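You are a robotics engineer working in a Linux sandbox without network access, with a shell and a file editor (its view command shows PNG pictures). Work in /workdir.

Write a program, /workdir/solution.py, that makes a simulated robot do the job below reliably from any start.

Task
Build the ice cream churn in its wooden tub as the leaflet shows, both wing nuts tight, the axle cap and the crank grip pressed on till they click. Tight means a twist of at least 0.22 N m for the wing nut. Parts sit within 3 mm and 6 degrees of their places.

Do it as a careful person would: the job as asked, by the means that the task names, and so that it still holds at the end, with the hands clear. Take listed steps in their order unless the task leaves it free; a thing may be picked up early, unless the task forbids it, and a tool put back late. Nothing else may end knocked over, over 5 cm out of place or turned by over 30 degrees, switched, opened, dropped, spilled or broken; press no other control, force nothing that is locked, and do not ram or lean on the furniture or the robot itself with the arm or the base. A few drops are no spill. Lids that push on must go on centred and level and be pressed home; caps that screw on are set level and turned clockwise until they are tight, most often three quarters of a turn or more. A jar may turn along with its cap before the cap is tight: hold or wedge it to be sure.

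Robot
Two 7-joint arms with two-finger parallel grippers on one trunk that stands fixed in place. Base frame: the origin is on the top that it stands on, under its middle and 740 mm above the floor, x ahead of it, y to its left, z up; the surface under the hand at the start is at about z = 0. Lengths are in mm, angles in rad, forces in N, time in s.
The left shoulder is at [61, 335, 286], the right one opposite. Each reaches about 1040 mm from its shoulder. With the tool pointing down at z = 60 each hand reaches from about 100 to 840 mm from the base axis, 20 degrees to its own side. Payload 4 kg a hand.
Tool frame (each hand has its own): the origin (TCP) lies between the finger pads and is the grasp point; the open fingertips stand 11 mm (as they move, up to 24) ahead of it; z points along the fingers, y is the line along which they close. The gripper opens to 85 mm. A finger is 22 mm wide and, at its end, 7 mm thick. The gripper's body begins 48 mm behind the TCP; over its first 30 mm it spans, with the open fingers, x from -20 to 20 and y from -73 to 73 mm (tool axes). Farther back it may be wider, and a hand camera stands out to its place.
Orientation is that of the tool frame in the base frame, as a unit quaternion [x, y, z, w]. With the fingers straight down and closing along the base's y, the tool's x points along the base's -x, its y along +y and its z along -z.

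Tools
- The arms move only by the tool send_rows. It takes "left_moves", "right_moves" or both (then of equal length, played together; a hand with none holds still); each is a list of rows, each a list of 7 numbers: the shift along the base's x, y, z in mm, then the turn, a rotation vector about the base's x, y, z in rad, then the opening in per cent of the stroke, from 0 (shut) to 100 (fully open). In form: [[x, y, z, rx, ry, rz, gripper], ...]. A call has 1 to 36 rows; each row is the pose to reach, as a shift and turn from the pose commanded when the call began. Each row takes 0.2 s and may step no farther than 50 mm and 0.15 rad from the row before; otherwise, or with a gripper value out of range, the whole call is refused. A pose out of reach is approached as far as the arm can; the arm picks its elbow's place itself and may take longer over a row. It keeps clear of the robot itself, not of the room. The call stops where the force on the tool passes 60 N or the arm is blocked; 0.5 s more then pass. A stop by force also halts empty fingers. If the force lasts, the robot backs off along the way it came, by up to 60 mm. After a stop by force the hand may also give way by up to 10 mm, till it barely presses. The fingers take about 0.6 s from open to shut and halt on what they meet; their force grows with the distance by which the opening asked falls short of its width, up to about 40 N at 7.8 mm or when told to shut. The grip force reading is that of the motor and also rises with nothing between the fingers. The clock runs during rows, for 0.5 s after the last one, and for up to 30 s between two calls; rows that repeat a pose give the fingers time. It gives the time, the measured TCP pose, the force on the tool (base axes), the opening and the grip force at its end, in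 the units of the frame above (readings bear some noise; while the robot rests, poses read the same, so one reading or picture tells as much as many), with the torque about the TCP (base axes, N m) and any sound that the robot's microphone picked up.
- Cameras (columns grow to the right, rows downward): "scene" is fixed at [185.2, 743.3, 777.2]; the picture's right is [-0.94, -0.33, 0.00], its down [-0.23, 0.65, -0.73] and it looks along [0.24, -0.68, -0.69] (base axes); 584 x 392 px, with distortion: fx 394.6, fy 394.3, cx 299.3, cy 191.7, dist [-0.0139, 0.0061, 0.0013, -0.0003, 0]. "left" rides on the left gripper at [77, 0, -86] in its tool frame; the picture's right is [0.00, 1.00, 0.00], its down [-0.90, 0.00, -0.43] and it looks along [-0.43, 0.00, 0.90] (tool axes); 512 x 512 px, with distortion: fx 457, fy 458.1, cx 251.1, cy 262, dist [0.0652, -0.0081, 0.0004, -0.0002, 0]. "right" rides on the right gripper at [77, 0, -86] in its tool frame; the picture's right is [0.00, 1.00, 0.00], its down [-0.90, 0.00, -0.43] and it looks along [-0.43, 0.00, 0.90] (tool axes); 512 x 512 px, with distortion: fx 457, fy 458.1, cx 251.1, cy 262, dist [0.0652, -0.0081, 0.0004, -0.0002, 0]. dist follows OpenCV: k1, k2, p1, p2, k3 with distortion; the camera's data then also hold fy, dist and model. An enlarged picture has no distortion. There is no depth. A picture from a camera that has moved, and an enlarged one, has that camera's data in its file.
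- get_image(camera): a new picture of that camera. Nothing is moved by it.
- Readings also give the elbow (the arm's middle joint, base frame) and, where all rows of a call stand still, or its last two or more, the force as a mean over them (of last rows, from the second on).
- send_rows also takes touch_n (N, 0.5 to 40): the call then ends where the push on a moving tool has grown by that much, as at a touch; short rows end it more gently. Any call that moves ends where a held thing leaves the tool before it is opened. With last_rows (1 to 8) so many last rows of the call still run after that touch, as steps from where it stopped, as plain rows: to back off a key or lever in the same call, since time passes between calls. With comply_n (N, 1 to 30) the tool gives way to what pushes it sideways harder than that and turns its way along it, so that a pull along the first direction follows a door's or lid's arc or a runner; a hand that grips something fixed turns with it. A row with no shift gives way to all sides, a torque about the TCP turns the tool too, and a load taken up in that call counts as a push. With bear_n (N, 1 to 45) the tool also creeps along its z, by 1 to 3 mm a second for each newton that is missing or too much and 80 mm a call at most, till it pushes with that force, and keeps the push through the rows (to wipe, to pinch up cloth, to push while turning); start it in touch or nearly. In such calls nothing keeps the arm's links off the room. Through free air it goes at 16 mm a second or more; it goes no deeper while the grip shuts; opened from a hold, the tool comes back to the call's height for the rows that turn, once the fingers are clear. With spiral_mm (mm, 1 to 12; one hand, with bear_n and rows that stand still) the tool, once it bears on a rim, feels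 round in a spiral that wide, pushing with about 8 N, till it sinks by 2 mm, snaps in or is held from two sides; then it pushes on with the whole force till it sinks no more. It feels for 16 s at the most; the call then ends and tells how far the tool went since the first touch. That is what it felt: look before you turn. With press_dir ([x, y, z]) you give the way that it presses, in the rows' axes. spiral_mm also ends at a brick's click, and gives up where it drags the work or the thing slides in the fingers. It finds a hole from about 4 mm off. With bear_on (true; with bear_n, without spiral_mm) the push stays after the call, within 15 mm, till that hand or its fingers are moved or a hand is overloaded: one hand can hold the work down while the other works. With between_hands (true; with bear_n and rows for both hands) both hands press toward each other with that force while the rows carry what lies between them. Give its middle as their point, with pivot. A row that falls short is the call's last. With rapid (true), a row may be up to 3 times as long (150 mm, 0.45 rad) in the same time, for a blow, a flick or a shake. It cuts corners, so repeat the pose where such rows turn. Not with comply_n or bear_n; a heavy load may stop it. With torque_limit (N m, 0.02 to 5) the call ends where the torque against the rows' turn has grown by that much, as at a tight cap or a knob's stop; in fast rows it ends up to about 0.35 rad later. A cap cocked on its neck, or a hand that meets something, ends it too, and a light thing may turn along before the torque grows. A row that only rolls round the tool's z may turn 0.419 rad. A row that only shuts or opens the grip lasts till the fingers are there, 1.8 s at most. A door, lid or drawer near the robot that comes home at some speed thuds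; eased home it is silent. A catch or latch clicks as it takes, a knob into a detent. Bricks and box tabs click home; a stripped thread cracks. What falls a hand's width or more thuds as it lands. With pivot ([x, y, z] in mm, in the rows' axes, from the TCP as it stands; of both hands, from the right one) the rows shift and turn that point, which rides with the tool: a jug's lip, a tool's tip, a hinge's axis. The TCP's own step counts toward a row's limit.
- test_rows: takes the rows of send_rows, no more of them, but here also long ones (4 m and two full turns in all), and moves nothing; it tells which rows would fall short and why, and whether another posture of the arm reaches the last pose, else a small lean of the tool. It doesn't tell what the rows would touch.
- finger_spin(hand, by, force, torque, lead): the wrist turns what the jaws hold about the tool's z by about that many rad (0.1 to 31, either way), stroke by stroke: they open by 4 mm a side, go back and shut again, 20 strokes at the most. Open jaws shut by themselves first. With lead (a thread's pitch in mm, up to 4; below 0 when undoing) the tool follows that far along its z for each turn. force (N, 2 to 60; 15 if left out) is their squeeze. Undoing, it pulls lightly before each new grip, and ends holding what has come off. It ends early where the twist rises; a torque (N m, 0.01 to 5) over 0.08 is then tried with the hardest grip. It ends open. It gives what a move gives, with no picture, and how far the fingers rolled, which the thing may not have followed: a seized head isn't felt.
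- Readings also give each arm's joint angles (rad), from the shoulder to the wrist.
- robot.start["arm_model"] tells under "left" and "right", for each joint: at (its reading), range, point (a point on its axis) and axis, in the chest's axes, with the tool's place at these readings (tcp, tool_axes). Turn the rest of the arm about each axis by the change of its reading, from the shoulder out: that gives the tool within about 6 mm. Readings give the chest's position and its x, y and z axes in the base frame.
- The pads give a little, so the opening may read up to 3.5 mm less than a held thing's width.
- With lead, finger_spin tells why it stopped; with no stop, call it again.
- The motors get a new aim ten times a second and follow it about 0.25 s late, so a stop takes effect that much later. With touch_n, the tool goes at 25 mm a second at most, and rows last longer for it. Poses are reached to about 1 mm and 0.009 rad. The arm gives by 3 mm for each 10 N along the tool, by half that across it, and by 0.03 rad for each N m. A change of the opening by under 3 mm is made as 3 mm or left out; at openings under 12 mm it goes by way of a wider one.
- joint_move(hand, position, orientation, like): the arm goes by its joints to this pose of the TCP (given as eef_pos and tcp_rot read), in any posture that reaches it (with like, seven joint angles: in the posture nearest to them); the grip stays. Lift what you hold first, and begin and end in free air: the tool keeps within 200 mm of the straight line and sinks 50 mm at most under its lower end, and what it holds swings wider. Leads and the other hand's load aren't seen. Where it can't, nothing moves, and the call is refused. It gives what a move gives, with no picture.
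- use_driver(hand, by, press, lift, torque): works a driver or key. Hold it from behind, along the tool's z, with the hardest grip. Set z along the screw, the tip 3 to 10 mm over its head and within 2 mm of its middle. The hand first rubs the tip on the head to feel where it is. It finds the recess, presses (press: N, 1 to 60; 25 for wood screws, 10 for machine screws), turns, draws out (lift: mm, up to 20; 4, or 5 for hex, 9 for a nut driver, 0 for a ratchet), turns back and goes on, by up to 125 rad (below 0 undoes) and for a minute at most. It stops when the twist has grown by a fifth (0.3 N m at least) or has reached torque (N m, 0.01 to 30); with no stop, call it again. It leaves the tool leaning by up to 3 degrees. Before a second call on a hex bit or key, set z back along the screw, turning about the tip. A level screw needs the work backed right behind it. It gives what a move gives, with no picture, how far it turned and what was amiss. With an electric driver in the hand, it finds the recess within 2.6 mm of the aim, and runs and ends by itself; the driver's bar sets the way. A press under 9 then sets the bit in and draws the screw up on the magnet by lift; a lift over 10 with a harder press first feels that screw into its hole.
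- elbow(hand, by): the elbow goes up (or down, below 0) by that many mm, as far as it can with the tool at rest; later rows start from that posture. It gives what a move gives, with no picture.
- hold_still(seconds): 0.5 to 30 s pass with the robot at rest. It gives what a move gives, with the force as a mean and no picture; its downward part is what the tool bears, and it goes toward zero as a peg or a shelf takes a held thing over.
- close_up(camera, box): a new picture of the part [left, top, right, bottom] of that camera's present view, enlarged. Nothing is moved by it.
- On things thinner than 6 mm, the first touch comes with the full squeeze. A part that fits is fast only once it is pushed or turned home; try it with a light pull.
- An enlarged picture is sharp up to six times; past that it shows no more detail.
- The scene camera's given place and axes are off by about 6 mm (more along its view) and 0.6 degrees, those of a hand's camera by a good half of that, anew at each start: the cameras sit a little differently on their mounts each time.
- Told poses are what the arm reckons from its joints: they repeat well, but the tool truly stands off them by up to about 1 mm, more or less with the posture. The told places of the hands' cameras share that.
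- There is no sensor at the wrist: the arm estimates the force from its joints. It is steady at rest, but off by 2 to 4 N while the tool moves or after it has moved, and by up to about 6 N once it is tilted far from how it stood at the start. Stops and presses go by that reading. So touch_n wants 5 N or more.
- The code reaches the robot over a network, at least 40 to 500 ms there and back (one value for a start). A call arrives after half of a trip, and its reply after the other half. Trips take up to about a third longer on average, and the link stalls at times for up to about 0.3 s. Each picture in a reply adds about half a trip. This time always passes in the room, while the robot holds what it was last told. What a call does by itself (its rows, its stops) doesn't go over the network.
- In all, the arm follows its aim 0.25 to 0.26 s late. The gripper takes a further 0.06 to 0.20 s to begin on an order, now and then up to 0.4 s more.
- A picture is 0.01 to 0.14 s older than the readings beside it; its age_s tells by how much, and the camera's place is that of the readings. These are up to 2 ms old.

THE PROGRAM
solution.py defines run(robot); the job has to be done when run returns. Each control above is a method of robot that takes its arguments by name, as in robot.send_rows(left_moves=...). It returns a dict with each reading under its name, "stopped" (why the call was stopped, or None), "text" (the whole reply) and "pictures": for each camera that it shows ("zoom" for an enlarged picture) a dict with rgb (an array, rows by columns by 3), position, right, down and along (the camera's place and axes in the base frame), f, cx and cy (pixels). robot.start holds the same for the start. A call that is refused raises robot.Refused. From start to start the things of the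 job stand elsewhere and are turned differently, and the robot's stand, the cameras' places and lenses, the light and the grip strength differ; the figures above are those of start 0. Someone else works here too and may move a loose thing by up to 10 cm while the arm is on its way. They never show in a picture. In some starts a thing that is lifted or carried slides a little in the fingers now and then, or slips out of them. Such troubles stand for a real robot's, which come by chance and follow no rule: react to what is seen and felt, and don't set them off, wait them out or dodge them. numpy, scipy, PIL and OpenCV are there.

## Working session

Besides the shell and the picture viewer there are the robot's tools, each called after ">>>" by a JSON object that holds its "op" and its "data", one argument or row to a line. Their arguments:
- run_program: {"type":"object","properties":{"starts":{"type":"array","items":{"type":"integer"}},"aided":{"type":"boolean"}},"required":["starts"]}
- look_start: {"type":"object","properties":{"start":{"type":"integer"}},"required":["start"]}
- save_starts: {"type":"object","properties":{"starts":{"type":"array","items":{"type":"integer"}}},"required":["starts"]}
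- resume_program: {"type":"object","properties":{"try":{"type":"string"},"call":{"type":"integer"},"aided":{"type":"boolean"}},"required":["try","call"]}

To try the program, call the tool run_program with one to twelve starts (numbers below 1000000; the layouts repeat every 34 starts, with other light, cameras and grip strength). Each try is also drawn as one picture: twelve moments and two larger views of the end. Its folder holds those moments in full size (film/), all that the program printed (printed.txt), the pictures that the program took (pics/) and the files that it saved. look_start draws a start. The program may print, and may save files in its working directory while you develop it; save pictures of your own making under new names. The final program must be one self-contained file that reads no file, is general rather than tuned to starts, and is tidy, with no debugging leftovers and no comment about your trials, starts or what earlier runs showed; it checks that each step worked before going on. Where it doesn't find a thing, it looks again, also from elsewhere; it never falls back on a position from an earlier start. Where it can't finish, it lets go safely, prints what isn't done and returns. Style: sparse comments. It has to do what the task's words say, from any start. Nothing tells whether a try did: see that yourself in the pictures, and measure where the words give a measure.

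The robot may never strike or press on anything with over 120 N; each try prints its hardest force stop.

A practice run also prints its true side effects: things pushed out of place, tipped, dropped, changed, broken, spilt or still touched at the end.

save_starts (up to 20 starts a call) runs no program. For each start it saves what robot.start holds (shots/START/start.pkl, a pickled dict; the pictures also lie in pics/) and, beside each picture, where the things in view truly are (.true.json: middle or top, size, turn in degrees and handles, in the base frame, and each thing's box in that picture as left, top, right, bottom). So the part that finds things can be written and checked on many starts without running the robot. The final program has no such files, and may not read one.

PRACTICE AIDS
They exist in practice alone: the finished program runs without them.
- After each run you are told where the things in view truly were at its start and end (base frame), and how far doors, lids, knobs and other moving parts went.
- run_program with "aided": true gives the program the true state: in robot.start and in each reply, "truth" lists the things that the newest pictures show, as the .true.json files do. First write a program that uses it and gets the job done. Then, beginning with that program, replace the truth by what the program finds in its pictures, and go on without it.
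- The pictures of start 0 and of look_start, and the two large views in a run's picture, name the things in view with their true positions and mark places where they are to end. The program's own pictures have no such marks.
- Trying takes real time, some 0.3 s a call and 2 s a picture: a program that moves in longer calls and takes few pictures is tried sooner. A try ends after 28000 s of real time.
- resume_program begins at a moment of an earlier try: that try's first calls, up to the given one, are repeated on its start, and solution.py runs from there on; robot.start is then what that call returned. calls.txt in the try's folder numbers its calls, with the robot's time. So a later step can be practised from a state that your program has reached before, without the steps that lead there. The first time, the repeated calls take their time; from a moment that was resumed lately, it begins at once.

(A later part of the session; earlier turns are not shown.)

```bash
cd /workdir && cat dev/p6_rig.py dev/p7_plan.py
```

```text
def other(hand):
    return HANDS[hand == "left"]


def finger_tip(width):
    """How far the fingertips stand ahead of the TCP at this opening."""
    return np.sqrt(57.15 ** 2 - (width / 2 - 4.9) ** 2) - 32.44


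@functools.cache
def gripper_balls(width):
    """Balls (x, y, z, radius) in the tool frame that fill the gripper, its camera and the wrist."""
    half, tip = width / 2, finger_tip(width)
    finger = [(x, half + 3.5, tip - back, 4) for x in (-7.5, 0, 7.5) for back in (4, 11, 18)]
    finger += [(x, half + out, tip - back, r) for x in (-6, 6) for out, back, r in ((6, 26, 7), (10, 35, 10))]
    finger += [(0, half + 15, tip - 48, 16), (0, 42 + half / 3, -64, 18), (0, 24, -68, 21), (0, 20, -100, 38)]
    body = [(0, 0, -68, 21), (75, 0, -95, 28), (45, 0, -110, 28), (0, 0, -135, 42), (0, 0, -185, 78), (0, 0, -260, 50)]
    return np.r_[finger, np.multiply(finger, (1, -1, 1, 1)), body]


def moved_balls(T, balls):
    return np.c_[apply(T, balls[:, :3]), balls[:, 3]]


def strung(a, b, r, count):
    return raised(np.linspace(a, b, count), r)


TRUNK = np.r_[strung((0, 0, 0), (0, 0, 70), 50, 4), strung((-90, 0, 110), (50, 0, 110), 38, 7),
              strung((-50, 0, 130), (-150, 0, 850), 28, 26), [(-170, 0, 950, 110)]]
FOLDED = np.array([0, -0.3, 0, 0.5, 0, 1.2, 0])
STROKE = 85.2


class Rig:
    """The two arms, moved clear of all that is known to stand in the room."""

    def __init__(self, robot):
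        self.robot, self.now, self.tools = robot, {}, {}
        self.note(robot.start)
        self.arms = {h: Arm(h, robot.start) for h in HANDS}
        self.lens = {h: robot.start["pictures"][h] for h in HANDS}
        self.told_mount = {h: inv(self.tool(h)) @ pose(p["position"], self.axes_of(p)) for h, p in self.lens.items()}
        self.mount = dict(self.told_mount)
        self.opening = {h: STROKE for h in HANDS}
        columns = [strung(a.root[:3, 3] * (1, 1, 0), a.root[:3, 3], 56, 8) for a in self.arms.values()]
        self.fixed = {h: np.concatenate([TRUNK, *columns, self.arm_balls(other(h), FOLDED)]) for h in HANDS}
        self.folded = set()
        self.things = []
        self.wall = None
        self.aimed = {h: self.tool(h)[:3, 3] for h in HANDS}
        self.hand, self.heard = HANDS[0], ""
        self.held = self.hold = self.squeezed = None

    def call(self, name, **arguments):
        try:
            reply = getattr(self.robot, name)(**arguments)
        except self.robot.Refused as refusal:
            raise Trouble(f"{name} was refused: {refusal}")
        self.note(reply)
        self.heard += str(reply.get("heard") or "")
        if self.held and (self.width(self.hand) < 0.45 * self.squeezed or "left the tool" in (reply["stopped"] or "")):
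            part, self.held = self.held, None
            part.T = self.load
            raise Lost(f"the {part.name} left the fingers")
        return reply

    def note(self, reply):
        self.now = reply
        for hand in HANDS:
            self.tools[hand] = pose(reply[hand + "_eef_pos"], Rotation.from_quat(reply[hand + "_tcp_rot"]).as_matrix())

    def tool(self, hand):
        return self.tools[hand]

    def joints(self, hand):
        return np.array(self.now[hand + "_joint angles"])

    def width(self, hand):
        return self.now[hand + "_grip_width"]

    def push(self, hand):
        return self.now[hand + "_wrist_force"][2]

    def twist(self, hand):
        return self.now[hand + "_ft_torque"][2]

    @staticmethod
    def axes_of(picture):
        return Rotation.from_matrix(np.c_[picture["right"], picture["down"], picture["along"]]).as_matrix()

    @property
    def load(self):
        """The pose of the held part."""
        return self.tool(self.hand) @ self.hold

    def scenery(self, *but):
        """Shapes and poses of all known things that are not in the hand."""
        return [(t.shape, t.T) for t in self.things if t.T is not None and t is not self.held and t not in but]

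    def clearance(self, hand, balls, but=(), floor=0.0):
        """The least distance of these balls from the room, the trunk and the other arm."""
        centres, radii = balls[:, :3], balls[:, 3]
        gap = min((centres[:, 2] - radii).min() - floor, 60.0)
        if self.wall is not None:
            gap = min(gap, (-apply(inv(self.wall), centres)[:, 1] - radii).min())
        fixed = self.fixed[hand]
        gap = min(gap, (cdist(centres, fixed[:, :3]) - radii[:, None] - fixed[:, 3]).min())
        for shape, T in self.scenery(*but):
            local = apply(inv(T), centres)
            near = np.linalg.norm(local - np.clip(local, *shape.box), axis=1) - radii < gap
            if near.any():
                gap = min(gap, (shape.tree.query(local[near])[0] - radii[near]).min())
        return gap

    def arm_balls(self, hand, q, opening=STROKE):
        T, (shoulder, elbow, wrist) = self.arms[hand].place(q)
        links = strung((shoulder + elbow) / 2, elbow, 58, 5), strung(elbow, wrist, 56, 7)
        return np.concatenate([*links, moved_balls(T, gripper_balls(round(opening)))])

    def way_clearance(self, hand, stops):
        """The least clearance of the arm and its load between these postures."""
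        balls = []
        for a, b in zip(stops, stops[1:] + stops[-1:]):
            count = int(abs(b - a) @ (40, 40, 25, 30, 15, 15, 5)) + 1
            for q in np.linspace(a, b, count, endpoint=False):
                balls.append(self.arm_balls(hand, q, max(self.width(hand), self.opening[hand])))
                if self.held:
                    balls.append(raised(apply(self.arms[hand].place(q)[0] @ self.hold, self.held.shape.sparse), 3))
        return self.clearance(hand, np.concatenate(balls))

    def can_pass(self, hand, tools, gap):
        """Whether the arm can go straight from one of these poses to the next."""
        stops = [self.arms[hand].solve(T) for T in tools]
        if any(q is None for q in stops) or any(abs(a - b).max() > 1.5 for a, b in zip(stops, stops[1:])):
            return False
        return self.way_clearance(hand, stops) > gap

    def lifted(self, hand, q, level):
        """A posture with the tool higher up and, if need be, nearer."""
        arm = self.arms[hand]
        T = arm.place(q)[0]
        inward = way(heading(arm.root[:3, 3] - T[:3, 3]))
        for back in (0, 30, 60, 100, 150, 220):
            higher = arm.solve(pose(inward * back + Z * max(level - T[2, 3], 0)) @ T)
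            if higher is not None and abs(higher - q).max() < 1.6:
                return higher
        return q

    def route(self, hand, start, goal):
        """The lowest way between two postures that keeps well clear."""
        wanted = min(30, *(self.way_clearance(hand, [q]) - 3 for q in (start, goal)))
        low = min(self.arms[hand].place(q)[0][2, 3] for q in (start, goal))
        best = -np.inf, None
        for rise in (0, 50, 100, 160, 230, 320, 420):
            stops = [self.lifted(hand, q, low + rise) for q in (start, goal) if self.arms[hand].place(q)[0][2, 3] < low + rise]
            stops = [start, *stops, goal]
            gap = self.way_clearance(hand, stops)
            if gap >= wanted:
                return stops
            best = max(best, (gap, stops), key=lambda option: option[0])
        if best[0] < min(wanted, 5):
            raise Trouble("there is no clear way")
        return best[1]

    def swing_to(self, hand, goal):
        """A joint move, in as many pieces as keep the tool near a straight line."""
        arm, start = self.arms[hand], self.joints(hand)
        path = np.array([arm.place(q)[0][:3, 3] for q in np.linspace(start, goal, 9)])
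        stray = np.linalg.norm(path - np.linspace(path[0], path[-1], 9), axis=1).max()
        if stray > 130 or path[:, 2].min() < path[[0, -1], 2].min() - 25:
            self.swing_to(hand, (start + goal) / 2)
            return self.swing_to(hand, goal)
        T = arm.place(goal)[0]
        quaternion = Rotation.from_matrix(T[:3, :3]).as_quat()
        self.aimed[hand] = T[:3, 3]
        self.call("joint_move", hand=hand, position=T[:3, 3].tolist(), orientation=quaternion.tolist(), like=goal.tolist())
        self.check_move()

    def check_move(self):
        if self.now["stopped"]:
            raise Trouble(f"the arm stopped: {self.now['stopped']}")

    def go(self, hand, goal):
        for q in self.route(hand, self.joints(hand), goal)[1:]:
            if abs(q - self.joints(hand)).max() > 0.004:
                self.swing_to(hand, q)

    def fold(self, hand):
        if hand not in self.folded:
            self.go(hand, np.r_[FOLDED[:6], np.clip(self.joints(hand)[6], -2.8, 2.8)])
            self.folded.add(hand)

    def travel(self, hand, T):
        """Takes the tool to T through free air, with the other arm folded away."""
        goal = self.arms[hand].solve(T)
        if goal is None:
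            raise Trouble("a pose is out of reach")
        self.fold(other(hand))
        self.folded.discard(hand)
        self.hand = hand
        self.go(hand, goal)

    def rows(self, hand, rows, **options):
        """Plays rows of shifts and turns, and keeps count of the commanded position."""
        percent = float(np.clip(100 * self.opening[hand] / STROKE, 0, 100))
        origin, step = self.aimed[hand], np.array(rows[-1][:3], float)
        self.call("send_rows", **{hand + "_moves": [[*map(float, row), percent] for row in rows]}, **options)
        if self.now["stopped"]:
            step = unit(step) * (unit(step) @ (self.tool(hand)[:3, 3] - origin))
        self.aimed[hand] = origin + step

    def glide(self, hand, T, pace=25.0, **options):
        """Takes the tool to T along a straight line; of the arm's present miss, half is taken to last."""
        here = self.tool(hand)
        origin = here[:3, 3] + np.clip((self.aimed[hand] - here[:3, 3]) / 2, -1.2, 1.2)
        step = np.r_[T[:3, 3] - origin, rotvec(T @ inv(here))]
        count = min(int(max(norm(step[:3]) / pace, norm(step[3:]) / 0.12)) + 1, 36)
        self.rows(hand, np.linspace(0, step, count + 1)[1:], **options)

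    def roll(self, hand, angle, pace, rise=0.0, **options):
        """Turns the tool about the upright."""
        self.rows(hand, np.linspace(0, (0, 0, rise, 0, 0, angle), int(abs(angle) / pace) + 2)[1:], **options)

    def set_fingers(self, hand, opening):
        self.opening[hand] = opening
        self.rows(hand, np.zeros((1, 6)))

    def lift_clear(self, hand):
        """Raises the hand and its load straight up till they are clear of all things, as far as the arm reaches."""
        start = goal = self.tool(hand)
        for rise in (10, 20, 30, 50, 80, 110, 140, 170, 200):
            q = self.arms[hand].solve(shift(z=rise) @ start)
            if q is None:
                break
            goal = shift(z=rise) @ start
            if rise >= 30 and self.way_clearance(hand, [q]) > 9:
                break
        self.glide(hand, goal, pace=10, touch_n=20)
        self.check_move()

    def camera_at(self, hand, tool):
        """The hand's camera as it would see from this tool pose."""
        lens, width = self.lens[hand], self.width(hand)
        blockers = [(FINGER, tool @ turn(Z * a) @ shift(0, width / 2, finger_tip(width))) for a in (0, PI)]
        return Camera(tool @ self.mount[hand], lens["f"], (lens["cx"], lens["cy"]), lens["rgb"].shape[1::-1], blockers)

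    def view(self, hand, around=None):
        """A picture from the hand's camera, enlarged round the given points if there are any."""
        if around is None:
            picture = self.robot.get_image(camera=hand)["pictures"][hand]
        else:
            camera = self.camera_at(hand, self.tool(hand))
            full = camera.size.min()
            uv = np.clip(camera.project(around), 0, full)
            side = int(np.clip(1.15 * np.ptp(uv, axis=0).max() + 20, full / 5, full))
            left, top = (int(c) for c in np.clip((uv.min(0) + uv.max(0) - side) / 2, 0, full - side))
            picture = self.robot.close_up(camera=hand, box=[left, top, left + side, top + side])["pictures"]["zoom"]
        # The camera's axes are told with more digits than the tool's.
        self.tools[hand] = pose(self.tool(hand)[:3, 3], self.axes_of(picture) @ self.told_mount[hand][:3, :3].T)
        camera = self.camera_at(hand, self.tool(hand))
        return View(picture, camera.T, camera.blockers)

    def vantage(self, hand, eye, target, roll=0.0):
        """The tool pose that looks from eye to target, with the picture's top away from the arm's base."""
        along = unit(np.subtract(target, eye))
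        right = unit(np.cross(along, way(heading(eye - self.arms[hand].root[:3, 3]) + roll)))
        return pose(eye, np.c_[right, np.cross(along, right), along]) @ inv(self.mount[hand])

# ---------------------------------------------------------------- planning

# A part goes down to its seat in the tub through one or two mouths. A mouth belongs to a host, lies at
# some height and is entered when the part is at another; size is how much of the host to look at there.
Step = collections.namedtuple("Step", "kind at mouths")
Mouth = collections.namedtuple("Mouth", "host height entry size play keyed", defaults=[False])
SHAFT, AXLE, STUD = Mouth(PADDLE, 188, 188, 13, 0.6), Mouth(BRIDGE, 211, 211, 10, 0.8), Mouth(TUB, 180, 183, 8, 0.8)
POCKET, TEETH = Mouth(TUB, 75, 75, 0, 1.5), Mouth(BRIDGE, 188, 188, 0, 0)
STEPS = (
    Step(BLOCK, (0, 66, 12), [POCKET]),
    Step(BLOCK, (0, -66, 12), [POCKET]),
    Step(CAN, (0, 0, 12), [Mouth(TUB, 22, 22, 0, 1.2)]),
    Step(PADDLE, (0, 0, 16.5), [Mouth(CAN, 140, 140, 50, 3), Mouth(CAN, 22, 23, 0, 1.0)]),
    Step(COVER, (0, 0, 134), [SHAFT._replace(entry=182, play=1.2), Mouth(CAN, 140, 140, 50, 1.0)]),
    Step(BRIDGE, (0, 0, 160), [Mouth(TUB, 188, 188, 0, 2), Mouth(TUB, 180, 180, 0, 0.8)]),
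    Step(NUT, (112, 0, 170), [STUD]),
    Step(NUT, (-112, 0, 170), [STUD]),
    Step(BUSH, (0, 0, 160), [SHAFT, Mouth(BRIDGE, 170, 170, 10, 0.7)]),
    Step(SMALL_GEAR, (0, 0, 178), [SHAFT._replace(keyed=True)]),
    Step(LARGE_GEAR, (48, 0, 178), [AXLE, TEETH]),
    Step(CRANK, (48, 0, 192), [AXLE._replace(size=0), Mouth(LARGE_GEAR, 200, 200, 16, 0.7, True)]),
    Step(CAP, (48, 0, 200), [AXLE]),
    Step(GRIP, (110, 0, 200), [Mouth(CRANK, 222, 222, 10, 0.7)]),
)
Plan = collections.namedtuple("Plan", "cost hand width grasp start goals")
WIDE, LOOSE = 16, 8
SLIGHT_TILTS = (0, 0.06, 0.15)
ALL_TILTS = (0, 0.15, 0.35, 0.6, 0.8, 1.0, 1.3, 1.55)


def grasp_of(pinch, T, flip, tilt):
    """The tool's pose on a part that rests at T, its fingertips just clear of the table."""
    tool = T @ pose(pinch.middle) @ turn(Z * (pinch.heading - PI / 2 + flip)) @ turn(Y * (PI + tilt)) @ shift(z=pinch.depth)
    low = max(0.0, 1.5 + 11 * abs(tool[2, 0]) - tool[2, 3])
    return inv(T) @ pose(low * (Z + 0.9 * tool[:3, 2] * (1, 1, 0))) @ tool @ shift(z=-finger_tip(pinch.width))


def relabel(kind, T, like):
    """The same pose, turned by the part's symmetry to be as near as it can to another."""
    angle = yaw_of(inv(T) @ like)
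    return T @ turn(Z * (angle - wrap(angle, kind.period) if kind.period else angle))


class Planner:
    """Chooses hands, grasps and, for parts that can't go straight to their seats, stops on the table."""

    def __init__(self, rig):
        self.rig = rig
        self.ground = None
        self.shunned = []

    def stance(self, hand, part, tool, opening, back, rise):
        """How awkward it is to stand at a tool pose and to come to it, and the joint angles there."""
        rig, arm = self.rig, self.rig.arms[hand]
        if abs(tool[2, 1]) > 0.12 or tool[2, 2] > -0.42:
            return None
        q = arm.solve(tool)
        nearby = [] if q is None else [arm.solve(tool @ shift(z=-back)), arm.solve(shift(z=rise) @ tool)]
        if q is None or any(p is None or abs(p - q).max() > 1.2 for p in nearby):
            return None
        balls = np.concatenate([rig.arm_balls(hand, q, opening), rig.arm_balls(hand, nearby[0], opening)])
        gap = rig.clearance(hand, balls, but=[part], floor=-60)
        if gap < 1.5 or (balls[:, 2] - balls[:, 3])[balls[:, 3] > 9].min() < 4:
            return None
        strain = np.maximum(0.6 - np.minimum(q - arm.low, arm.high - q), 0).sum()
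        failures = sum(abs(T - tool)[:3, :3].max() < 0.3 and norm((T - tool)[:3, 3]) < 10 for T in self.shunned)
        return 3 * strain + 0.3 * max(0, 12 - gap) + 2 * angle_between(tool[:3, 2], -Z) + 4 * failures, q

    def best(self, part, T, goals, rise, tilts, pinches, hands=HANDS):
        """The best hand and grasp to take a part from pose T to one of these poses."""
        plans = []
        for tilt in tilts if goals else ():
            for hand, (rank, pinch), flip, side in itertools.product(hands, enumerate(pinches), (0, PI), {tilt, -tilt}):
                starts = [(T @ S, grasp_of(pinch, T @ S, flip, side)) for S in part.kind.turns]
                starts = [(S, grasp, self.stance(hand, part, S @ grasp, pinch.width + WIDE, 45, 30)) for S, grasp in starts]
                starts = [start for start in starts if start[2]]
                if not starts:
                    continue
                grasp = starts[0][1]
                balls = moved_balls(grasp, gripper_balls(round(pinch.width + WIDE)))
                if (part.shape.tree.query(balls[:, :3])[0] - balls[:, 3]).min() < 0.5:
                    continue
                ends = [(G, self.stance(hand, part, G @ grasp, pinch.width + LOOSE, 24, rise)) for G in goals]
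                ends = [end for end in ends if end[1]]
                for (start, _, (first, p)), (goal, (second, q)) in itertools.product(starts, ends):
                    cost = first + second + 0.3 * min(rank, 2) + 0.3 * abs(p - q).max() + 1.5 * (hand != self.rig.hand)
                    plans.append(Plan(cost, hand, pinch.width, grasp, start, [goal, *goals]))
            if plans:
                return min(plans, key=lambda plan: plan.cost)
        return None

    def spots(self, part):
        """Open places among those where things have stood, the handiest first."""
        rig, extent = self.rig, min(np.linalg.norm(part.shape.skin[:, :2], axis=1).max(), 50)
        grid = np.mgrid[tuple(map(slice, self.ground.min_bound, self.ground.max_bound, (30, 30)))].reshape(2, -1).T
        rated = []
        for spot in grid[self.ground.find_simplex(grid) >= 0]:
            balls = np.array([[*spot, 20, extent + 10], [*spot, 120, 50]])
            room = rig.clearance(rig.hand, balls, but=[part], floor=-200)
            reach = sum(max(0, abs(norm(spot - arm.root[:2, 3]) - 470) - 110) for arm in rig.arms.values())
            if room > 0:
                rated.append((0.15 * reach - room, *spot))
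        spots = []
        for _, *spot in sorted(rated):
            if all(norm(np.subtract(spot, known)) > 100 for known in spots):
                spots.append(spot)
        return spots[:7]

    def placings(self, part, spot, rest, period):
        """Poses in which a part can rest at a spot, clear of other things."""
        poses = [flat(*spot, yaw) @ rest for yaw in np.arange(0, period - 0.01, PI / 6)] or [flat(*spot, 0) @ rest]
        skins = [raised(apply(T, part.shape.sparse), 0) for T in poses]
        return [T for T, skin in zip(poses, skins) if self.rig.clearance(self.rig.hand, skin, [part], -200) > 12]

    def screwing_hands(self):
        """The elbow swings wide while the wrist rolls, so a hand near the wall must not do that."""
        return [h for h in HANDS if -apply(inv(self.rig.wall), self.rig.arms[h].root[:3, 3])[1] > 480]

    def to_seat(self, part, T, step, tub):
        if lean_of(T) > 0.1:
            return None
        seats = [tub @ pose(step.at) @ S for S in part.kind.turns]
        rise = step.mouths[0].entry - step.at[2] + 12
        if part.kind is NUT:
            return self.best(part, T, seats, rise, (0,), NUT.holds, self.screwing_hands())
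        return self.best(part, T, seats, rise, SLIGHT_TILTS, part.kind.holds)

    def to_stop(self, part, step, tub):
        """A move to a place from which the part can go to its seat, or else can be stood up."""
        kind, spots = part.kind, self.spots(part)
        standing = [self.placings(part, spot, np.eye(4), kind.period) for spot in spots]
        for poses in standing:
            goals = [T @ S for T in poses if self.to_seat(part, T, step, tub) for S in kind.turns]
            plan = self.best(part, part.T, goals, 30, ALL_TILTS, kind.holds + kind.spare)
            if plan:
                return plan
        for spot, poses in zip(spots, standing):
            goals = [T @ S for T in poses for S in kind.turns]
            lying = self.placings(part, spot, pose(-part.middle * (1, 1, 0)) @ part.T, 2 * PI)
            lying = [T @ S for T in lying if self.best(part, T, goals, 30, (0.8,), kind.holds) for S in kind.turns]
            plan = self.best(part, part.T, lying, 30, ALL_TILTS[::-1], kind.holds + kind.spare)
            if plan:
                return plan
        raise Trouble(f"the {part.name} can't be taken from where it is")
```

```bash
cd /workdir && cat dev/p8_scout.py
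```

```text
# ---------------------------------------------------------------- finding things

FRONT = np.array([400.0, 0, 0])
NEAR_FIELDS = [(-250, 170), (-250, -140), (250, -140), (250, 170)]
FAR_FIELDS = [(0, -220), (-400, 0), (0, 220), (400, 0), (-420, 280), (-420, -280), (420, -280), (420, 280), (0, 0)]
BY_SIZE = (BRIDGE, CRANK, BLOCK, CAN, COVER, SMALL_GEAR, BUSH, GRIP, LARGE_GEAR, CAP, PADDLE, NUT)


class Scout:
    """Finds the tub and the parts with the hands' cameras."""

    def __init__(self, rig):
        self.rig = rig
        self.tub, self.leaflet = Thing(TUB), Thing(LEAFLET)
        self.parts = [Thing(step.kind) for step in STEPS]
        self.tub.seat = np.eye(4)
        self.calibrated = set()
        rig.things = [self.tub, self.leaflet, *self.parts]

    def look_down(self, target, height, roll=0.0):
        """Takes a camera to where it sees the target from above, and tells whether it could."""
        rig = self.rig
        hands = [rig.hand] if rig.held else [rig.hand, other(rig.hand)]
        options = sorted(itertools.product((0, 0.15, 0.35, 0.55, 0.75), hands), key=lambda o: o[0] + 0.3 * (o[1] != rig.hand))
        for back, hand in options:
            for aim in (FRONT, rig.arms[hand].root[:3, 3]):
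                T = rig.vantage(hand, target + height * (Z + back * way(heading(aim - target))), target, roll)
                if rig.can_pass(hand, [T], 20):
                    rig.travel(hand, T)
                    return True
        return False

    def find_tub(self):
        rig = self.rig
        for aside in (0, -150, 150):
            rig.travel(rig.hand, rig.vantage(rig.hand, FRONT + (0, 20, 700), FRONT + aside * Y))
            view = rig.view(rig.hand)
            free = uncovered(view, [], rig.fixed[rig.hand])
            found = [locate(view, TUB, np.eye(4), centre, 45) for centre in patches(view, TUB, free, 4, TUB.blob[1])]
            score, T = max(found, key=lambda f: f[0], default=(0, None))
            if score > 0.7 * TUB.clarity:
                self.tub.T = T
                return
        raise Trouble("the tub is not to be seen")

    def find_leaflet(self):
        """The leaflet stands behind the tub, before the wall; that tells the tub's back from its front."""
        rig = self.rig
        sides = sorted((self.tub.T, self.tub.T @ turn(Z * PI)), key=lambda T: -T[0, 1])
        for roll, T in itertools.product((0, 0.6), sides):
            look = rig.vantage(rig.hand, FRONT + (0, 20, 650), apply(T, (0, 390, 130)), roll)
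            if rig.can_pass(rig.hand, [look], 20):
                rig.travel(rig.hand, look)
                rest = turn(Z * (yaw_of(T) - 0.35))
                score, found = search(rig.view(rig.hand), LEAFLET.shape, rest, 0.7, apply(T, (0, 385, 0)), 130)
                if score > 0.7 * LEAFLET.clarity:
                    self.tub.T, self.leaflet.T, rig.wall = T, found, T @ shift(y=500)
                    return
        raise Trouble("the leaflet is not to be seen")

    def move_churn(self, change):
        for thing in self.rig.things:
            if thing.seat is not None:
                thing.T = change @ thing.T

    def calibrate(self, hand):
        """Finds how the camera sits on its hand, from pictures of the tub."""
        rig, views = self.rig, []
        if hand in self.calibrated:
            return
        centre = apply(self.tub.T, (0, 0, 80))
        outward = turn(Z * heading(centre - rig.arms[hand].root[:3, 3]))
        for roll in sorted((-1.8, 0, 1.8), key=lambda roll: roll * rig.joints(hand)[6]):
            poses = (pose(centre) @ outward @ turn(Y * (PI - lean)) @ turn(Z * (PI + roll)) @ shift(40, 0, -270)
                     for lean in (0, 0.15, 0.3, 0.5, 0.7, -0.2))
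            T = next((T for T in poses if rig.can_pass(hand, [T], 20)), None)
            if T is not None:
                rig.travel(hand, T)
                views.append(rig.view(hand))
        if len(views) < 2:
            raise Trouble("the tub can't be looked at")
        mount, T = calibrate(views, [view.T for view in views], TUB.shape, self.tub.T, rig.scenery(self.tub))
        rig.mount[hand] = rig.mount[hand] @ mount
        self.move_churn(T @ inv(self.tub.T))
        self.calibrated.add(hand)

    def measure_tub(self):
        """Finds the tub again from above, after it may have moved."""
        rig, tub = self.rig, self.tub
        for roll in (0, 1.2, -1.2):
            if self.look_down(apply(tub.T, (0, 0, 100)), 360, roll):
                view = rig.view(rig.hand)
                load = [(rig.held.shape, rig.load)] if rig.held else []
                T = refine([view], TUB.shape, tub.T, ON_TABLE, 5.0, load + rig.scenery(tub))
                score = view.score(TUB.shape, T, load + rig.scenery(tub))
                if score < 0.7 * TUB.clarity:
                    score, T = search(view, TUB.shape, np.eye(4), PI, tub.T[:3, 3], 110, load)
                if score > 0.6 * TUB.clarity:
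                    return self.move_churn(relabel(TUB, T, tub.T) @ inv(tub.T))
        raise Trouble("the tub is not to be seen")

    def confirm(self, part, T):
        """The score and pose of a part in an enlarged picture."""
        rig, kind = self.rig, part.kind
        points = apply(T, kind.shape.sparse)
        view = rig.view(rig.hand, np.r_[points - 8, points + 8])
        score, T = locate(view, kind, T, points.mean(0), 5, rig.scenery())
        apart = rig.clearance(rig.hand, raised(apply(T, kind.shape.sparse), 0), floor=-200)
        return score * (apart > 0.5), T

    def scan(self, parts, fallen):
        """Looks for these parts in the present view; fallen ones may rest in any way."""
        rig = self.rig
        view = rig.view(rig.hand)
        for part in sorted(parts, key=lambda part: BY_SIZE.index(part.kind)):
            kind, others, found = part.kind, rig.scenery(), []
            free = uncovered(view, others, rig.fixed[rig.hand])
            for rest in kind.rests if fallen or kind is GRIP else kind.rests[:1]:
                height = min(kind.blob[1], 0.7 * apply(rest, kind.shape.sparse)[:, 2].max())
                for centre in patches(view, kind, free, 8 if kind is NUT else 3, height):
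                    found.append(locate(view, kind, rest, centre, 4 + 0.15 * np.ptp(kind.shape.box, axis=0).max(), others))
            found = sorted((f for f in found if f[0] > 0.45 * kind.clarity), key=lambda f: -f[0])
            score, T = max((self.confirm(part, T) for _, T in found[:4]), key=lambda f: f[0], default=(0, None))
            if score > 0.7 * kind.clarity:
                part.T = T

    def find(self, parts, near=None):
        """Looks for parts till all are found: round a point if one is given, then over the whole table."""
        fields = [] if near is None else [(near * (1, 1, 0), 380, roll, True) for roll in (0, 1.5)]
        fields += [(apply(self.tub.T, (*at, 0)), 560, 0, near is not None) for at in NEAR_FIELDS]
        fields += [(apply(self.tub.T, (*at, 0)), 450, 0.8, True) for at in FAR_FIELDS + NEAR_FIELDS]
        for part in parts:
            part.T = None
        for target, height, roll, fallen in fields:
            if self.look_down(target, height, roll):
                self.scan([part for part in parts if part.T is None], fallen)
            if all(part.T is not None for part in parts):
                return
        raise Trouble("not found: " + ", ".join(part.name for part in parts if part.T is None))

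    def survey(self):
        self.find_tub()
        self.find_leaflet()
        self.calibrate(self.rig.hand)
        self.find(self.parts)
```

```bash
cd /workdir && cat dev/p9_job.py
```

```text
# ---------------------------------------------------------------- the job

PECKS = [(0, 0), (0, 0)] + [(1, k * PI / 2) for k in (0, 2, 1, 3)] + [(1.7, k * PI / 4) for k in (1, 5, 3, 7, 0, 4, 2, 6)]
IN_HAND = (0.3, 0.3, 1.0, 0.01, 0.02, 0.03)
PITCH = 1.25
STUD_REACH = 690


class Job:
    def __init__(self, robot):
        self.rig = Rig(robot)
        self.scout, self.planner = Scout(self.rig), Planner(self.rig)
        self.tub = self.scout.tub

    def built(self, kind):
        return next((t for t in self.rig.things if t.kind is kind and t.seat is not None), None)

    # ---- taking and leaving parts

    def approach(self, part, plan):
        """Brings the open fingers round a part, which is measured twice on the way."""
        rig, hand, kind = self.rig, plan.hand, part.kind
        self.scout.calibrate(hand)
        part.T, opening = plan.start, plan.width + WIDE
        if opening < rig.width(hand):
            rig.set_fingers(hand, opening)
        rig.opening[hand] = opening
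        tool = part.T @ plan.grasp
        looks = (tool @ shift(-x, 0, -z) for z in (110, 85, 60) for x in (45, 20, 0))
        rig.travel(hand, next((T for T in looks if rig.can_pass(hand, [T, tool @ shift(z=-45)], 4)), tool @ shift(z=-45)))
        others = rig.scenery(part)
        first = rig.view(hand, part.surroundings(14))
        score, T = locate(first, kind, part.T, part.middle, 12, others)
        if score < 0.55 * kind.clarity:
            raise Lost(f"the {part.name} is not where it was")
        part.T = relabel(kind, T, part.T)
        if not self.planner.stance(hand, part, part.T @ plan.grasp, opening, 40, 15):
            raise Trouble(f"the {part.name} needs another grasp")
        rig.glide(hand, part.T @ plan.grasp @ shift(z=-42))
        rig.check_move()
        second = rig.view(hand, part.surroundings(8))
        T = refine([first, second], part.shape, part.T, (5, 5, 1, 0, 0, 0.1), 2.0, others)
        if second.score(part.shape, T, others) < 0.35 * kind.clarity:
            raise Lost(f"the {part.name} is not where it was")
        part.T = shift(z=part.T[2, 3] - T[2, 3]) @ T
        self.planner.shunned.append(part.T @ plan.grasp)
        rig.glide(hand, part.T @ plan.grasp, pace=6, touch_n=12)
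        if rig.now["stopped"]:
            raise Lost(f"the fingers met something at the {part.name}")

    def pick(self, part, plan):
        rig, hand = self.rig, plan.hand
        self.approach(part, plan)
        hold = inv(rig.tool(hand)) @ part.T
        hold[1, 3] = inv(plan.grasp)[1, 3]
        rig.set_fingers(hand, 0)
        if not max(1.5, plan.width - 6) < rig.width(hand) < plan.width + 4:
            raise Lost(f"the fingers missed the {part.name}")
        rig.held, rig.hold, rig.squeezed = part, hold, rig.width(hand)
        self.planner.shunned.pop()
        rig.lift_clear(hand)
        self.measure_hold()

    def measure_hold(self):
        """Measures how the held part sits in the fingers, where it may have slid or swung."""
        rig, part = self.rig, self.rig.held
        points = apply(rig.load, part.shape.sparse)
        view = rig.view(rig.hand, np.r_[points - 6, points + 6])
        frame = rig.tool(rig.hand) @ shift(z=finger_tip(rig.width(rig.hand)) - 4)
        T = refine([view], part.shape, rig.load, IN_HAND, 2.5, frame=frame)
        score = view.score(part.shape, T)
        if score < 0.7 * part.kind.clarity:
            slides = itertools.product((0, -4, 4), (0, 4, 8, 12), (0, -0.12, 0.12, -0.25, 0.25, -0.45, 0.45, -0.7, 0.7))
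            poses = [frame @ nudge((x, 0, z, 0, tilt, 0)) @ inv(frame) @ rig.load for x, z, tilt in slides]
            poses.sort(key=lambda T: -view.score(part.shape, T, slack=1.5))
            poses = [refine([view], part.shape, T, np.multiply(IN_HAND, 3), 4.0, frame=frame) for T in poses[:5]]
            score, T = max([(score, T)] + [(view.score(part.shape, T) - 0.06, T) for T in poses], key=lambda f: f[0])
        if score < 0.3 * part.kind.clarity:
            raise Unclear(f"it is not clear how the {part.name} sits in the fingers")
        rig.hold = inv(rig.tool(rig.hand)) @ T

    def lower(self, T, pace):
        """Lowers the held part to T unless it meets something, and tells how far above T it is."""
        rig = self.rig
        rig.glide(rig.hand, T @ inv(rig.hold), pace=pace, touch_n=7)
        return rig.load[2, 3] - T[2, 3]

    def release(self):
        rig = self.rig
        rig.held.T, rig.held = rig.load, None
        self.back_off()

    def back_off(self):
        rig, hand = self.rig, self.rig.hand
        rig.set_fingers(hand, max(rig.opening[hand], min(rig.width(hand) + LOOSE, STROKE)))
        rig.glide(hand, rig.tool(hand) @ shift(z=-24), pace=10)

    def put_down(self, goals):
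        """Leaves the held part on the table in one of these poses, the first if it can."""
        rig, hand, part = self.rig, self.rig.hand, self.rig.held
        stances = [(self.planner.stance(hand, part, T @ inv(rig.hold), rig.width(hand) + LOOSE, 24, 30), T) for T in goals]
        costs = [(stance[0] + (T is not goals[0]), T) for stance, T in stances if stance]
        if not costs:
            raise Trouble(f"there is no place for the {part.name}")
        goal = min(costs, key=lambda option: option[0])[1]
        rig.travel(hand, shift(z=30) @ goal @ inv(rig.hold))
        with contextlib.suppress(Unclear):
            self.measure_hold()
        if self.lower(shift(z=6) @ goal, 5) < 15:
            self.lower(shift(z=-2) @ goal, 1.5)
        self.release()
        part.T = goal
        rig.lift_clear(hand)

    def set_aside(self):
        """Leaves the held part anywhere: upright if that can be done, else as it hangs."""
        rig, part = self.rig, self.rig.held
        rig.lift_clear(rig.hand)
        spots = self.planner.spots(part)
        hanging = part.shape.grounded(pose(rot=rig.load[:3, :3]))
        for rest in (np.eye(4), hanging):
            goals = [T for spot in spots for T in self.planner.placings(part, spot, rest, 2 * PI)]
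            if any(self.planner.stance(rig.hand, part, T @ inv(rig.hold), rig.width(rig.hand) + LOOSE, 24, 30) for T in goals):
                break
        self.put_down(goals)

    # ---- putting parts in

    def seat_by(self, step, mouth):
        """Where a part belongs, going by one of its mouths."""
        host = self.built(mouth.host)
        x, y, _ = apply(host.T @ inv(host.seat), step.at)
        keys = [self.built(m.host) for m in step.mouths if m.keyed]
        return flat(x, y, yaw_of((keys + [self.tub])[0].T), step.at[2])

    def feature(self, step, mouth):
        """The host of a mouth, the mouth's middle, and the piece of the host that shows where it is."""
        host = self.built(mouth.host)
        middle = apply(inv(host.seat), (*step.at[:2], mouth.height))
        return host, apply(host.T, middle), host.shape.near(middle, mouth.size or 90)

    def lookout(self, step, spin):
        """A tool pose near the seat from which the mouth shows past the held part, and the lift over the seat there."""
        rig, hand, first = self.rig, self.rig.hand, step.mouths[0]
        host, _, piece = self.feature(step, next((m for m in step.mouths if m.size), first))
        points = apply(host.T, piece.edges[::len(piece.edges) // 40 + 1, :3])
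        best = -np.inf, None, None
        for rise, x, y in itertools.product((22, 12, 35, 55, 85, 120, 150), (55, 30, 0, -40), (0, 45, -45)):
            lift = shift(z=first.entry - step.at[2] + rise)
            over = lift @ self.seat_by(step, first) @ spin @ inv(rig.hold)
            look = over @ shift(-x, y)
            merit = -0.002 * (2 * abs(rise - 22) + abs(x - 55) + abs(y))
            if merit + 1 > best[0]:
                merit += rig.camera_at(hand, look).sees(points, [(rig.held.shape, look @ rig.hold), *rig.scenery(host)]).mean()
                if merit > best[0] and rig.can_pass(hand, [look, over], 6):
                    best = merit, look, lift
        if best[1] is None:
            raise Trouble("there is no room over the seat")
        return best[1:]

    def aim(self, step, spin):
        """Brings the held part over its seat, and measures on the way where the mouths are."""
        rig, hand = self.rig, self.rig.hand
        look, lift = self.lookout(step, spin)
        rig.travel(hand, look)
        self.measure_hold()
        view, load = rig.view(hand), (rig.held.shape, rig.load)
        anchor = self.built(BRIDGE) or self.tub
        others = [load, *rig.scenery(anchor)]
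        T = refine([view], anchor.shape, anchor.T, (3, 3, 0, 0, 0, 0.001 if anchor is self.tub else 0.01), 5.0, others)
        if view.score(anchor.shape, T, others) < 0.35 * anchor.kind.clarity:
            raise Trouble("the tub is not where it was")
        self.scout.move_churn(T @ inv(anchor.T))
        for mouth in step.mouths:
            if mouth.size:
                host, middle, piece = self.feature(step, mouth)
                view = rig.view(hand, middle + (mouth.size + 5) * np.r_[np.eye(3), -np.eye(3)])
                yaws = np.linspace(-0.8, 0.7, 16) if mouth.keyed or mouth.host is PADDLE else [0]
                score, T = pinpoint(view, piece, host.T, middle, yaws, [load, *rig.scenery(host)])
                if score > 0.25:
                    host.T = T
        rig.glide(hand, lift @ self.seat_by(step, step.mouths[0]) @ spin @ inv(rig.hold))
        rig.check_move()
        self.measure_hold()

    def enter(self, step, mouth, spin):
        """Lowers the held part into a mouth; where it meets the rim, it tries again a little aside."""
        rig, hand = self.rig, self.rig.hand
        entry = shift(z=mouth.entry - step.at[2]) @ self.seat_by(step, mouth) @ spin
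        if rig.load[2, 3] > mouth.entry + 7 and not any(self.lower(shift(z=4) @ entry, 5) < 2.5 for _ in range(3)):
            raise Trouble("something is in the way")
        if mouth.play:
            asides = [pose(mouth.play * r * way(yaw_of(rig.tool(hand)) + a)) for r, a in PECKS]
        else:
            asides = [about(entry[:3, 3], Z * a) for a in (0, 0.04, -0.04, 0.08, -0.08, 0.12, -0.12, 0.16)]
        for k, aside in enumerate(asides):
            if k:
                rig.glide(hand, shift(z=3) @ aside @ entry @ inv(rig.hold), pace=2)
            if self.lower(shift(z=-4.5) @ aside @ entry, 1.5) < 2:
                return
        raise Trouble(f"the {rig.held.name} does not go in")

    def settle(self, step):
        """Lowers the held part the rest of the way, easing it to and fro if it sticks."""
        rig = self.rig
        seat = shift(z=step.at[2] - rig.load[2, 3]) @ rig.load
        short = 5.0 if step.kind in (CAP, GRIP) else 1.8
        for r, a in PECKS[:6]:
            if self.lower(shift(z=-1.5) @ pose(0.7 * r * way(a)) @ seat, 3) < 1.5 + short:
                return
            rig.glide(rig.hand, shift(z=2) @ rig.tool(rig.hand))
        raise Trouble(f"the {rig.held.name} does not go home")

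    def line_up(self, spin):
        """Turns the held part, and what is geared to it, to stand as in the leaflet."""
        rig = self.rig
        off = yaw_of(inv(rig.load) @ self.tub.T @ spin)
        if abs(off) > 0.03:
            rig.glide(rig.hand, shift(z=0.8) @ about(rig.load[:3, 3], Z * off) @ rig.tool(rig.hand))

    def insert(self, step, spin):
        rig = self.rig
        for tries_left in (2, 1, 0):
            try:
                self.aim(step, spin)
                rig.heard = ""
                for mouth in step.mouths:
                    self.enter(step, mouth, spin)
                if step.kind is NUT:
                    return self.start_thread()
                self.settle(step)
                if step.kind in (SMALL_GEAR, LARGE_GEAR, CRANK):
                    self.line_up(spin)
                return
            except Trouble as trouble:
                if not (tries_left and rig.held):
                    raise
                report(trouble)
                rig.lift_clear(rig.hand)
                self.scout.measure_tub()

    def measure(self, part):
        """The score of a part close before the hand, whose pose is brought up to date."""
        view, others = self.rig.view(self.rig.hand, part.surroundings(6)), self.rig.scenery(part)
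        part.T = refine([view], part.shape, part.T, (1.5, 1.5, 1, 0.02, 0.02, 0.1), 3.0, others)
        return view.score(part.shape, part.T, others)

    def inspect(self, part, step):
        """Checks that a part that was let go sits in its seat, and counts it as built in."""
        seat = self.seat_by(step, step.mouths[-1])
        if self.measure(part) < 0.3 * part.kind.clarity:
            raise Lost(f"the {part.name} is not in its seat")
        miss = part.T[:3, 3] - seat[:3, 3]
        if norm(miss[:2]) > 4 or miss[2] > (7 if part.kind in (CAP, GRIP) else 4) or lean_of(part.T) > 0.1:
            raise Trouble(f"the {part.name} does not sit right")
        part.seat = pose(step.at)
        xy = part.T[:2, 3] if part.kind in (CAP, GRIP) else seat[:2, 3]
        part.T = relabel(part.kind, flat(*xy, yaw_of(part.T), step.at[2]), self.tub.T)

    # ---- wing nuts

    def stroke_start(self, at, hold):
        """The heading of a nut from which the wrist best makes a clockwise half turn."""
        def strain(yaw):
            ends = [self.rig.arms[self.rig.hand].solve(pose(at) @ turn(Z * (yaw - a)) @ inv(hold)) for a in (0, PI / 2, PI)]
            return np.inf if any(q is None for q in ends) else max(abs(q[6]) for q in ends)

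        return min(np.arange(0, 2 * PI, 0.1), key=strain)

    def start_thread(self):
        """Sets the held nut on its stud, gives it half a turn and tries it with a light pull."""
        rig, hand = self.rig, self.rig.hand
        self.lower(shift(z=-3) @ rig.load, 1)
        rig.roll(hand, -PI, 0.16, -PITCH / 2, torque_limit=0.6)
        before, height = rig.push(hand), rig.load[2, 3]
        rig.glide(hand, shift(z=4) @ rig.tool(hand), pace=0.8, touch_n=7)
        if not rig.now["stopped"] and before - rig.push(hand) < 5:
            raise Trouble("the wing nut did not take the thread")
        rig.glide(hand, shift(z=height - rig.load[2, 3]) @ rig.tool(hand))

    def feels_tight(self, slack):
        """Turns on in small steps, and tells whether the twist comes to about twice what is asked."""
        rig, twists = self.rig, []
        while len(twists) < 10:
            twists.append(rig.twist(rig.hand) - slack)
            recent = np.mean(twists[-3:])
            if twists[-1] > 0.75 or (len(twists) >= 3 and recent > 0.48):
                return True
            if len(twists) >= 4 and recent < 0.15:
                break
            rig.roll(rig.hand, -0.1, 0.06)
        return False

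    def tighten(self, nut):
        """Runs a nut down by half turns. The fingers hold its hub, and their edges drive its wings."""
        rig, hand, down = self.rig, self.rig.hand, nut.seat[2, 3]
        grasp = grasp_of(NUT.holds[0], np.eye(4), 0, 0)
        start, idle = self.stroke_start(nut.T[:3, 3], inv(grasp)), []
        rig.set_fingers(hand, 48)
        if norm(rig.tool(hand)[:3, 3] - apply(nut.T, grasp[:3, 3])) > 10:
            rig.travel(hand, flat(*nut.T[:2, 3], start, nut.T[2, 3] + 24) @ grasp)
        for _ in range(22):
            rig.roll(hand, wrap(start - yaw_of(rig.tool(hand) @ inv(grasp)) - 2.1) + 2.1, 0.4)
            idle.append(rig.twist(hand))
            if self.measure(nut) < 0.4 * NUT.clarity:
                nut.seat = None
                raise Lost("the wing nut is not on its stud")
            early = wrap(yaw_of(nut.T) - start + 1.1, PI) - 1.1
            nut.T = flat(*nut.T[:2, 3], start + early, max(nut.T[2, 3], down))
            rig.glide(hand, nut.T @ grasp, pace=5, touch_n=12)
            rig.set_fingers(hand, 0)
            hold = inv(rig.tool(hand)) @ nut.T
            rig.roll(hand, -PI - early, 0.16, -PITCH / 2, torque_limit=0.5)
            resists = rig.now["stopped"] or rig.twist(hand) - np.median(idle) > 0.3
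            tight = resists and nut.T[2, 3] < down + 2.5 and self.feels_tight(np.median(idle))
            nut.T = rig.tool(hand) @ hold
            rig.set_fingers(hand, 48)
            if tight:
                return self.back_off()
        raise Trouble("the wing nut does not come tight")

    # ---- push fits

    def press(self, part):
        """Presses a part on with the shut fingertips, harder and harder till it clicks."""
        rig, hand = self.rig, self.rig.hand
        clicked = lambda: "snap" in rig.heard or "click" in rig.heard
        if clicked():
            return
        top = apply(part.T, Z * part.shape.box[1, 2])
        tool = pose(top, rig.tool(hand)[:3, :3]) @ shift(z=-finger_tip(0))
        rig.travel(hand, shift(z=12) @ tool)
        rig.set_fingers(hand, 0)
        idle = rig.push(hand)
        rig.glide(hand, shift(z=-3) @ tool, pace=2, touch_n=7)
        depth = 0.0
        while not clicked() and rig.push(hand) - idle < 49 and depth < 24:
            rig.rows(hand, [(0, 0, -1, 0, 0, 0), (0, 0, -2, 0, 0, 0)])
            depth += 2
        rig.rows(hand, np.linspace(0, (0, 0, depth + 10, 0, 0, 0), 5)[1:])
        if not clicked():
            self.measure(part)
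            raise Trouble(f"the {part.name} did not click")

    # ---- the whole

    def stud_offset(self):
        """The way from the farther stud to the base of the arm that would screw its nut on."""
        bases = [self.rig.arms[hand].root[:3, 3] for hand in self.planner.screwing_hands()]
        studs = apply(self.tub.T, [step.at for step in STEPS if step.kind is NUT])
        return max((min(((base - stud) * (1, 1, 0) for base in bases), key=norm) for stud in studs), key=norm)

    def draw_tub(self, offset):
        """Slides the tub by its rim, no farther than it takes to bring both studs within reach."""
        rig, tub = self.rig, self.tub
        length = min(norm(offset) - STUD_REACH + 12, 40)
        ways = itertools.product((0, 0.3, -0.3, 0.6, -0.6), (0, 0.25, -0.25, 0.5, -0.5), (rig.hand, other(rig.hand)), (0, PI))
        for aside, along, hand, flip in ways:
            pull = pose(length * way(heading(offset) + aside))
            angle = heading(offset) + aside + along - yaw_of(tub.T)
            grasp = grasp_of(Pinch(89 * way(angle) + 104 * Z, angle, 8, 8), tub.T, flip, 0)
            room = rig.clearance(hand, raised(apply(pull @ tub.T, tub.shape.skin[::7]), 0), [tub], -200)
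            stances = [self.planner.stance(hand, None, tub.T @ grasp, 24, 45, 30),
                       self.planner.stance(hand, tub, pull @ tub.T @ grasp, 24, 24, 30)]
            if room > 3 and all(stances):
                break
        else:
            raise Trouble("the tub is too far away")
        self.scout.calibrate(hand)
        rig.travel(hand, tub.T @ grasp @ shift(z=-110))
        rig.set_fingers(hand, 24)
        rig.glide(hand, tub.T @ grasp, pace=6, touch_n=12)
        if not rig.now["stopped"]:
            rig.set_fingers(hand, 0)
            rig.glide(hand, pull @ rig.tool(hand), pace=3, touch_n=30)
            tub.T = pull @ tub.T
        self.recover()
        self.scout.measure_tub()

    def advance(self, part, step):
        """Makes the next move with a part that is not yet in its seat."""
        rig = self.rig
        plan = self.planner.to_seat(part, part.T, step, self.tub.T)
        if plan is None:
            plan = self.planner.to_stop(part, step, self.tub.T)
            self.pick(part, plan)
            return self.put_down(plan.goals)
        spin = inv(self.tub.T @ pose(step.at)) @ plan.goals[0]
        self.pick(part, plan)
        if part.kind is NUT:
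            spin = turn(Z * (self.stroke_start(apply(self.tub.T, step.at), rig.hold) - yaw_of(self.tub.T)))
        self.insert(step, spin)
        if part.kind is NUT:
            part.T, part.seat, rig.held = rig.load, pose(step.at), None
        else:
            self.release()
            self.inspect(part, step)

    def recover(self):
        """Gets the hand empty and into free air."""
        if self.rig.held:
            self.set_aside()
        else:
            self.back_off()
            self.rig.lift_clear(self.rig.hand)

    def build(self, step):
        """Does one step of the leaflet, and tries again where it fails."""
        loose = [part for part in self.scout.parts if part.kind is step.kind and part.seat is None]
        part = min(loose, key=lambda part: self.planner.to_seat(part, part.T, step, self.tub.T) is None)
        trouble = last_seen = None
        for _ in range(10):
            try:
                if trouble:
                    self.recover()
                    trouble = None
                if part.T is None:
                    self.scout.find([part], last_seen)
                if part.seat is None:
                    self.advance(part, step)
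                if part.seat is not None:
                    if part.kind is NUT:
                        self.tighten(part)
                    elif part.kind in (CAP, GRIP):
                        self.press(part)
                    return self.rig.lift_clear(self.rig.hand)
            except Trouble as error:
                report(trouble := error)
                if isinstance(error, Lost):
                    last_seen, part.T = part.middle, None
        raise Trouble(f"the {part.name} could not be built in")

    def prepare(self):
        self.scout.survey()
        self.planner.ground = Delaunay([thing.middle[:2] for thing in self.scout.parts])
        for _ in range(2):
            if norm(self.stud_offset()) > STUD_REACH:
                self.draw_tub(self.stud_offset())

    def let_go(self):
        """Lowers what is still held onto whatever is under it."""
        if self.rig.held:
            self.lower(shift(z=-300) @ self.rig.load, 9)
            self.release()

    def stand_back(self):
        for action in (self.recover, self.let_go, lambda: self.rig.fold(self.rig.hand)):
            try:
                action()
            except Trouble as trouble:
                report(trouble)


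def report(trouble):
    print(f"Trouble: {trouble}.")


def run(robot):
    job, left = Job(robot), list(STEPS)
    try:
        job.prepare()
        while left:
            job.build(left[0])
            left.pop(0)
    except Trouble as trouble:
        report(trouble)
    finally:
        job.stand_back()
    print("Not done: " + ", ".join(step.kind.name for step in left) if left else "The churn is built.")
```

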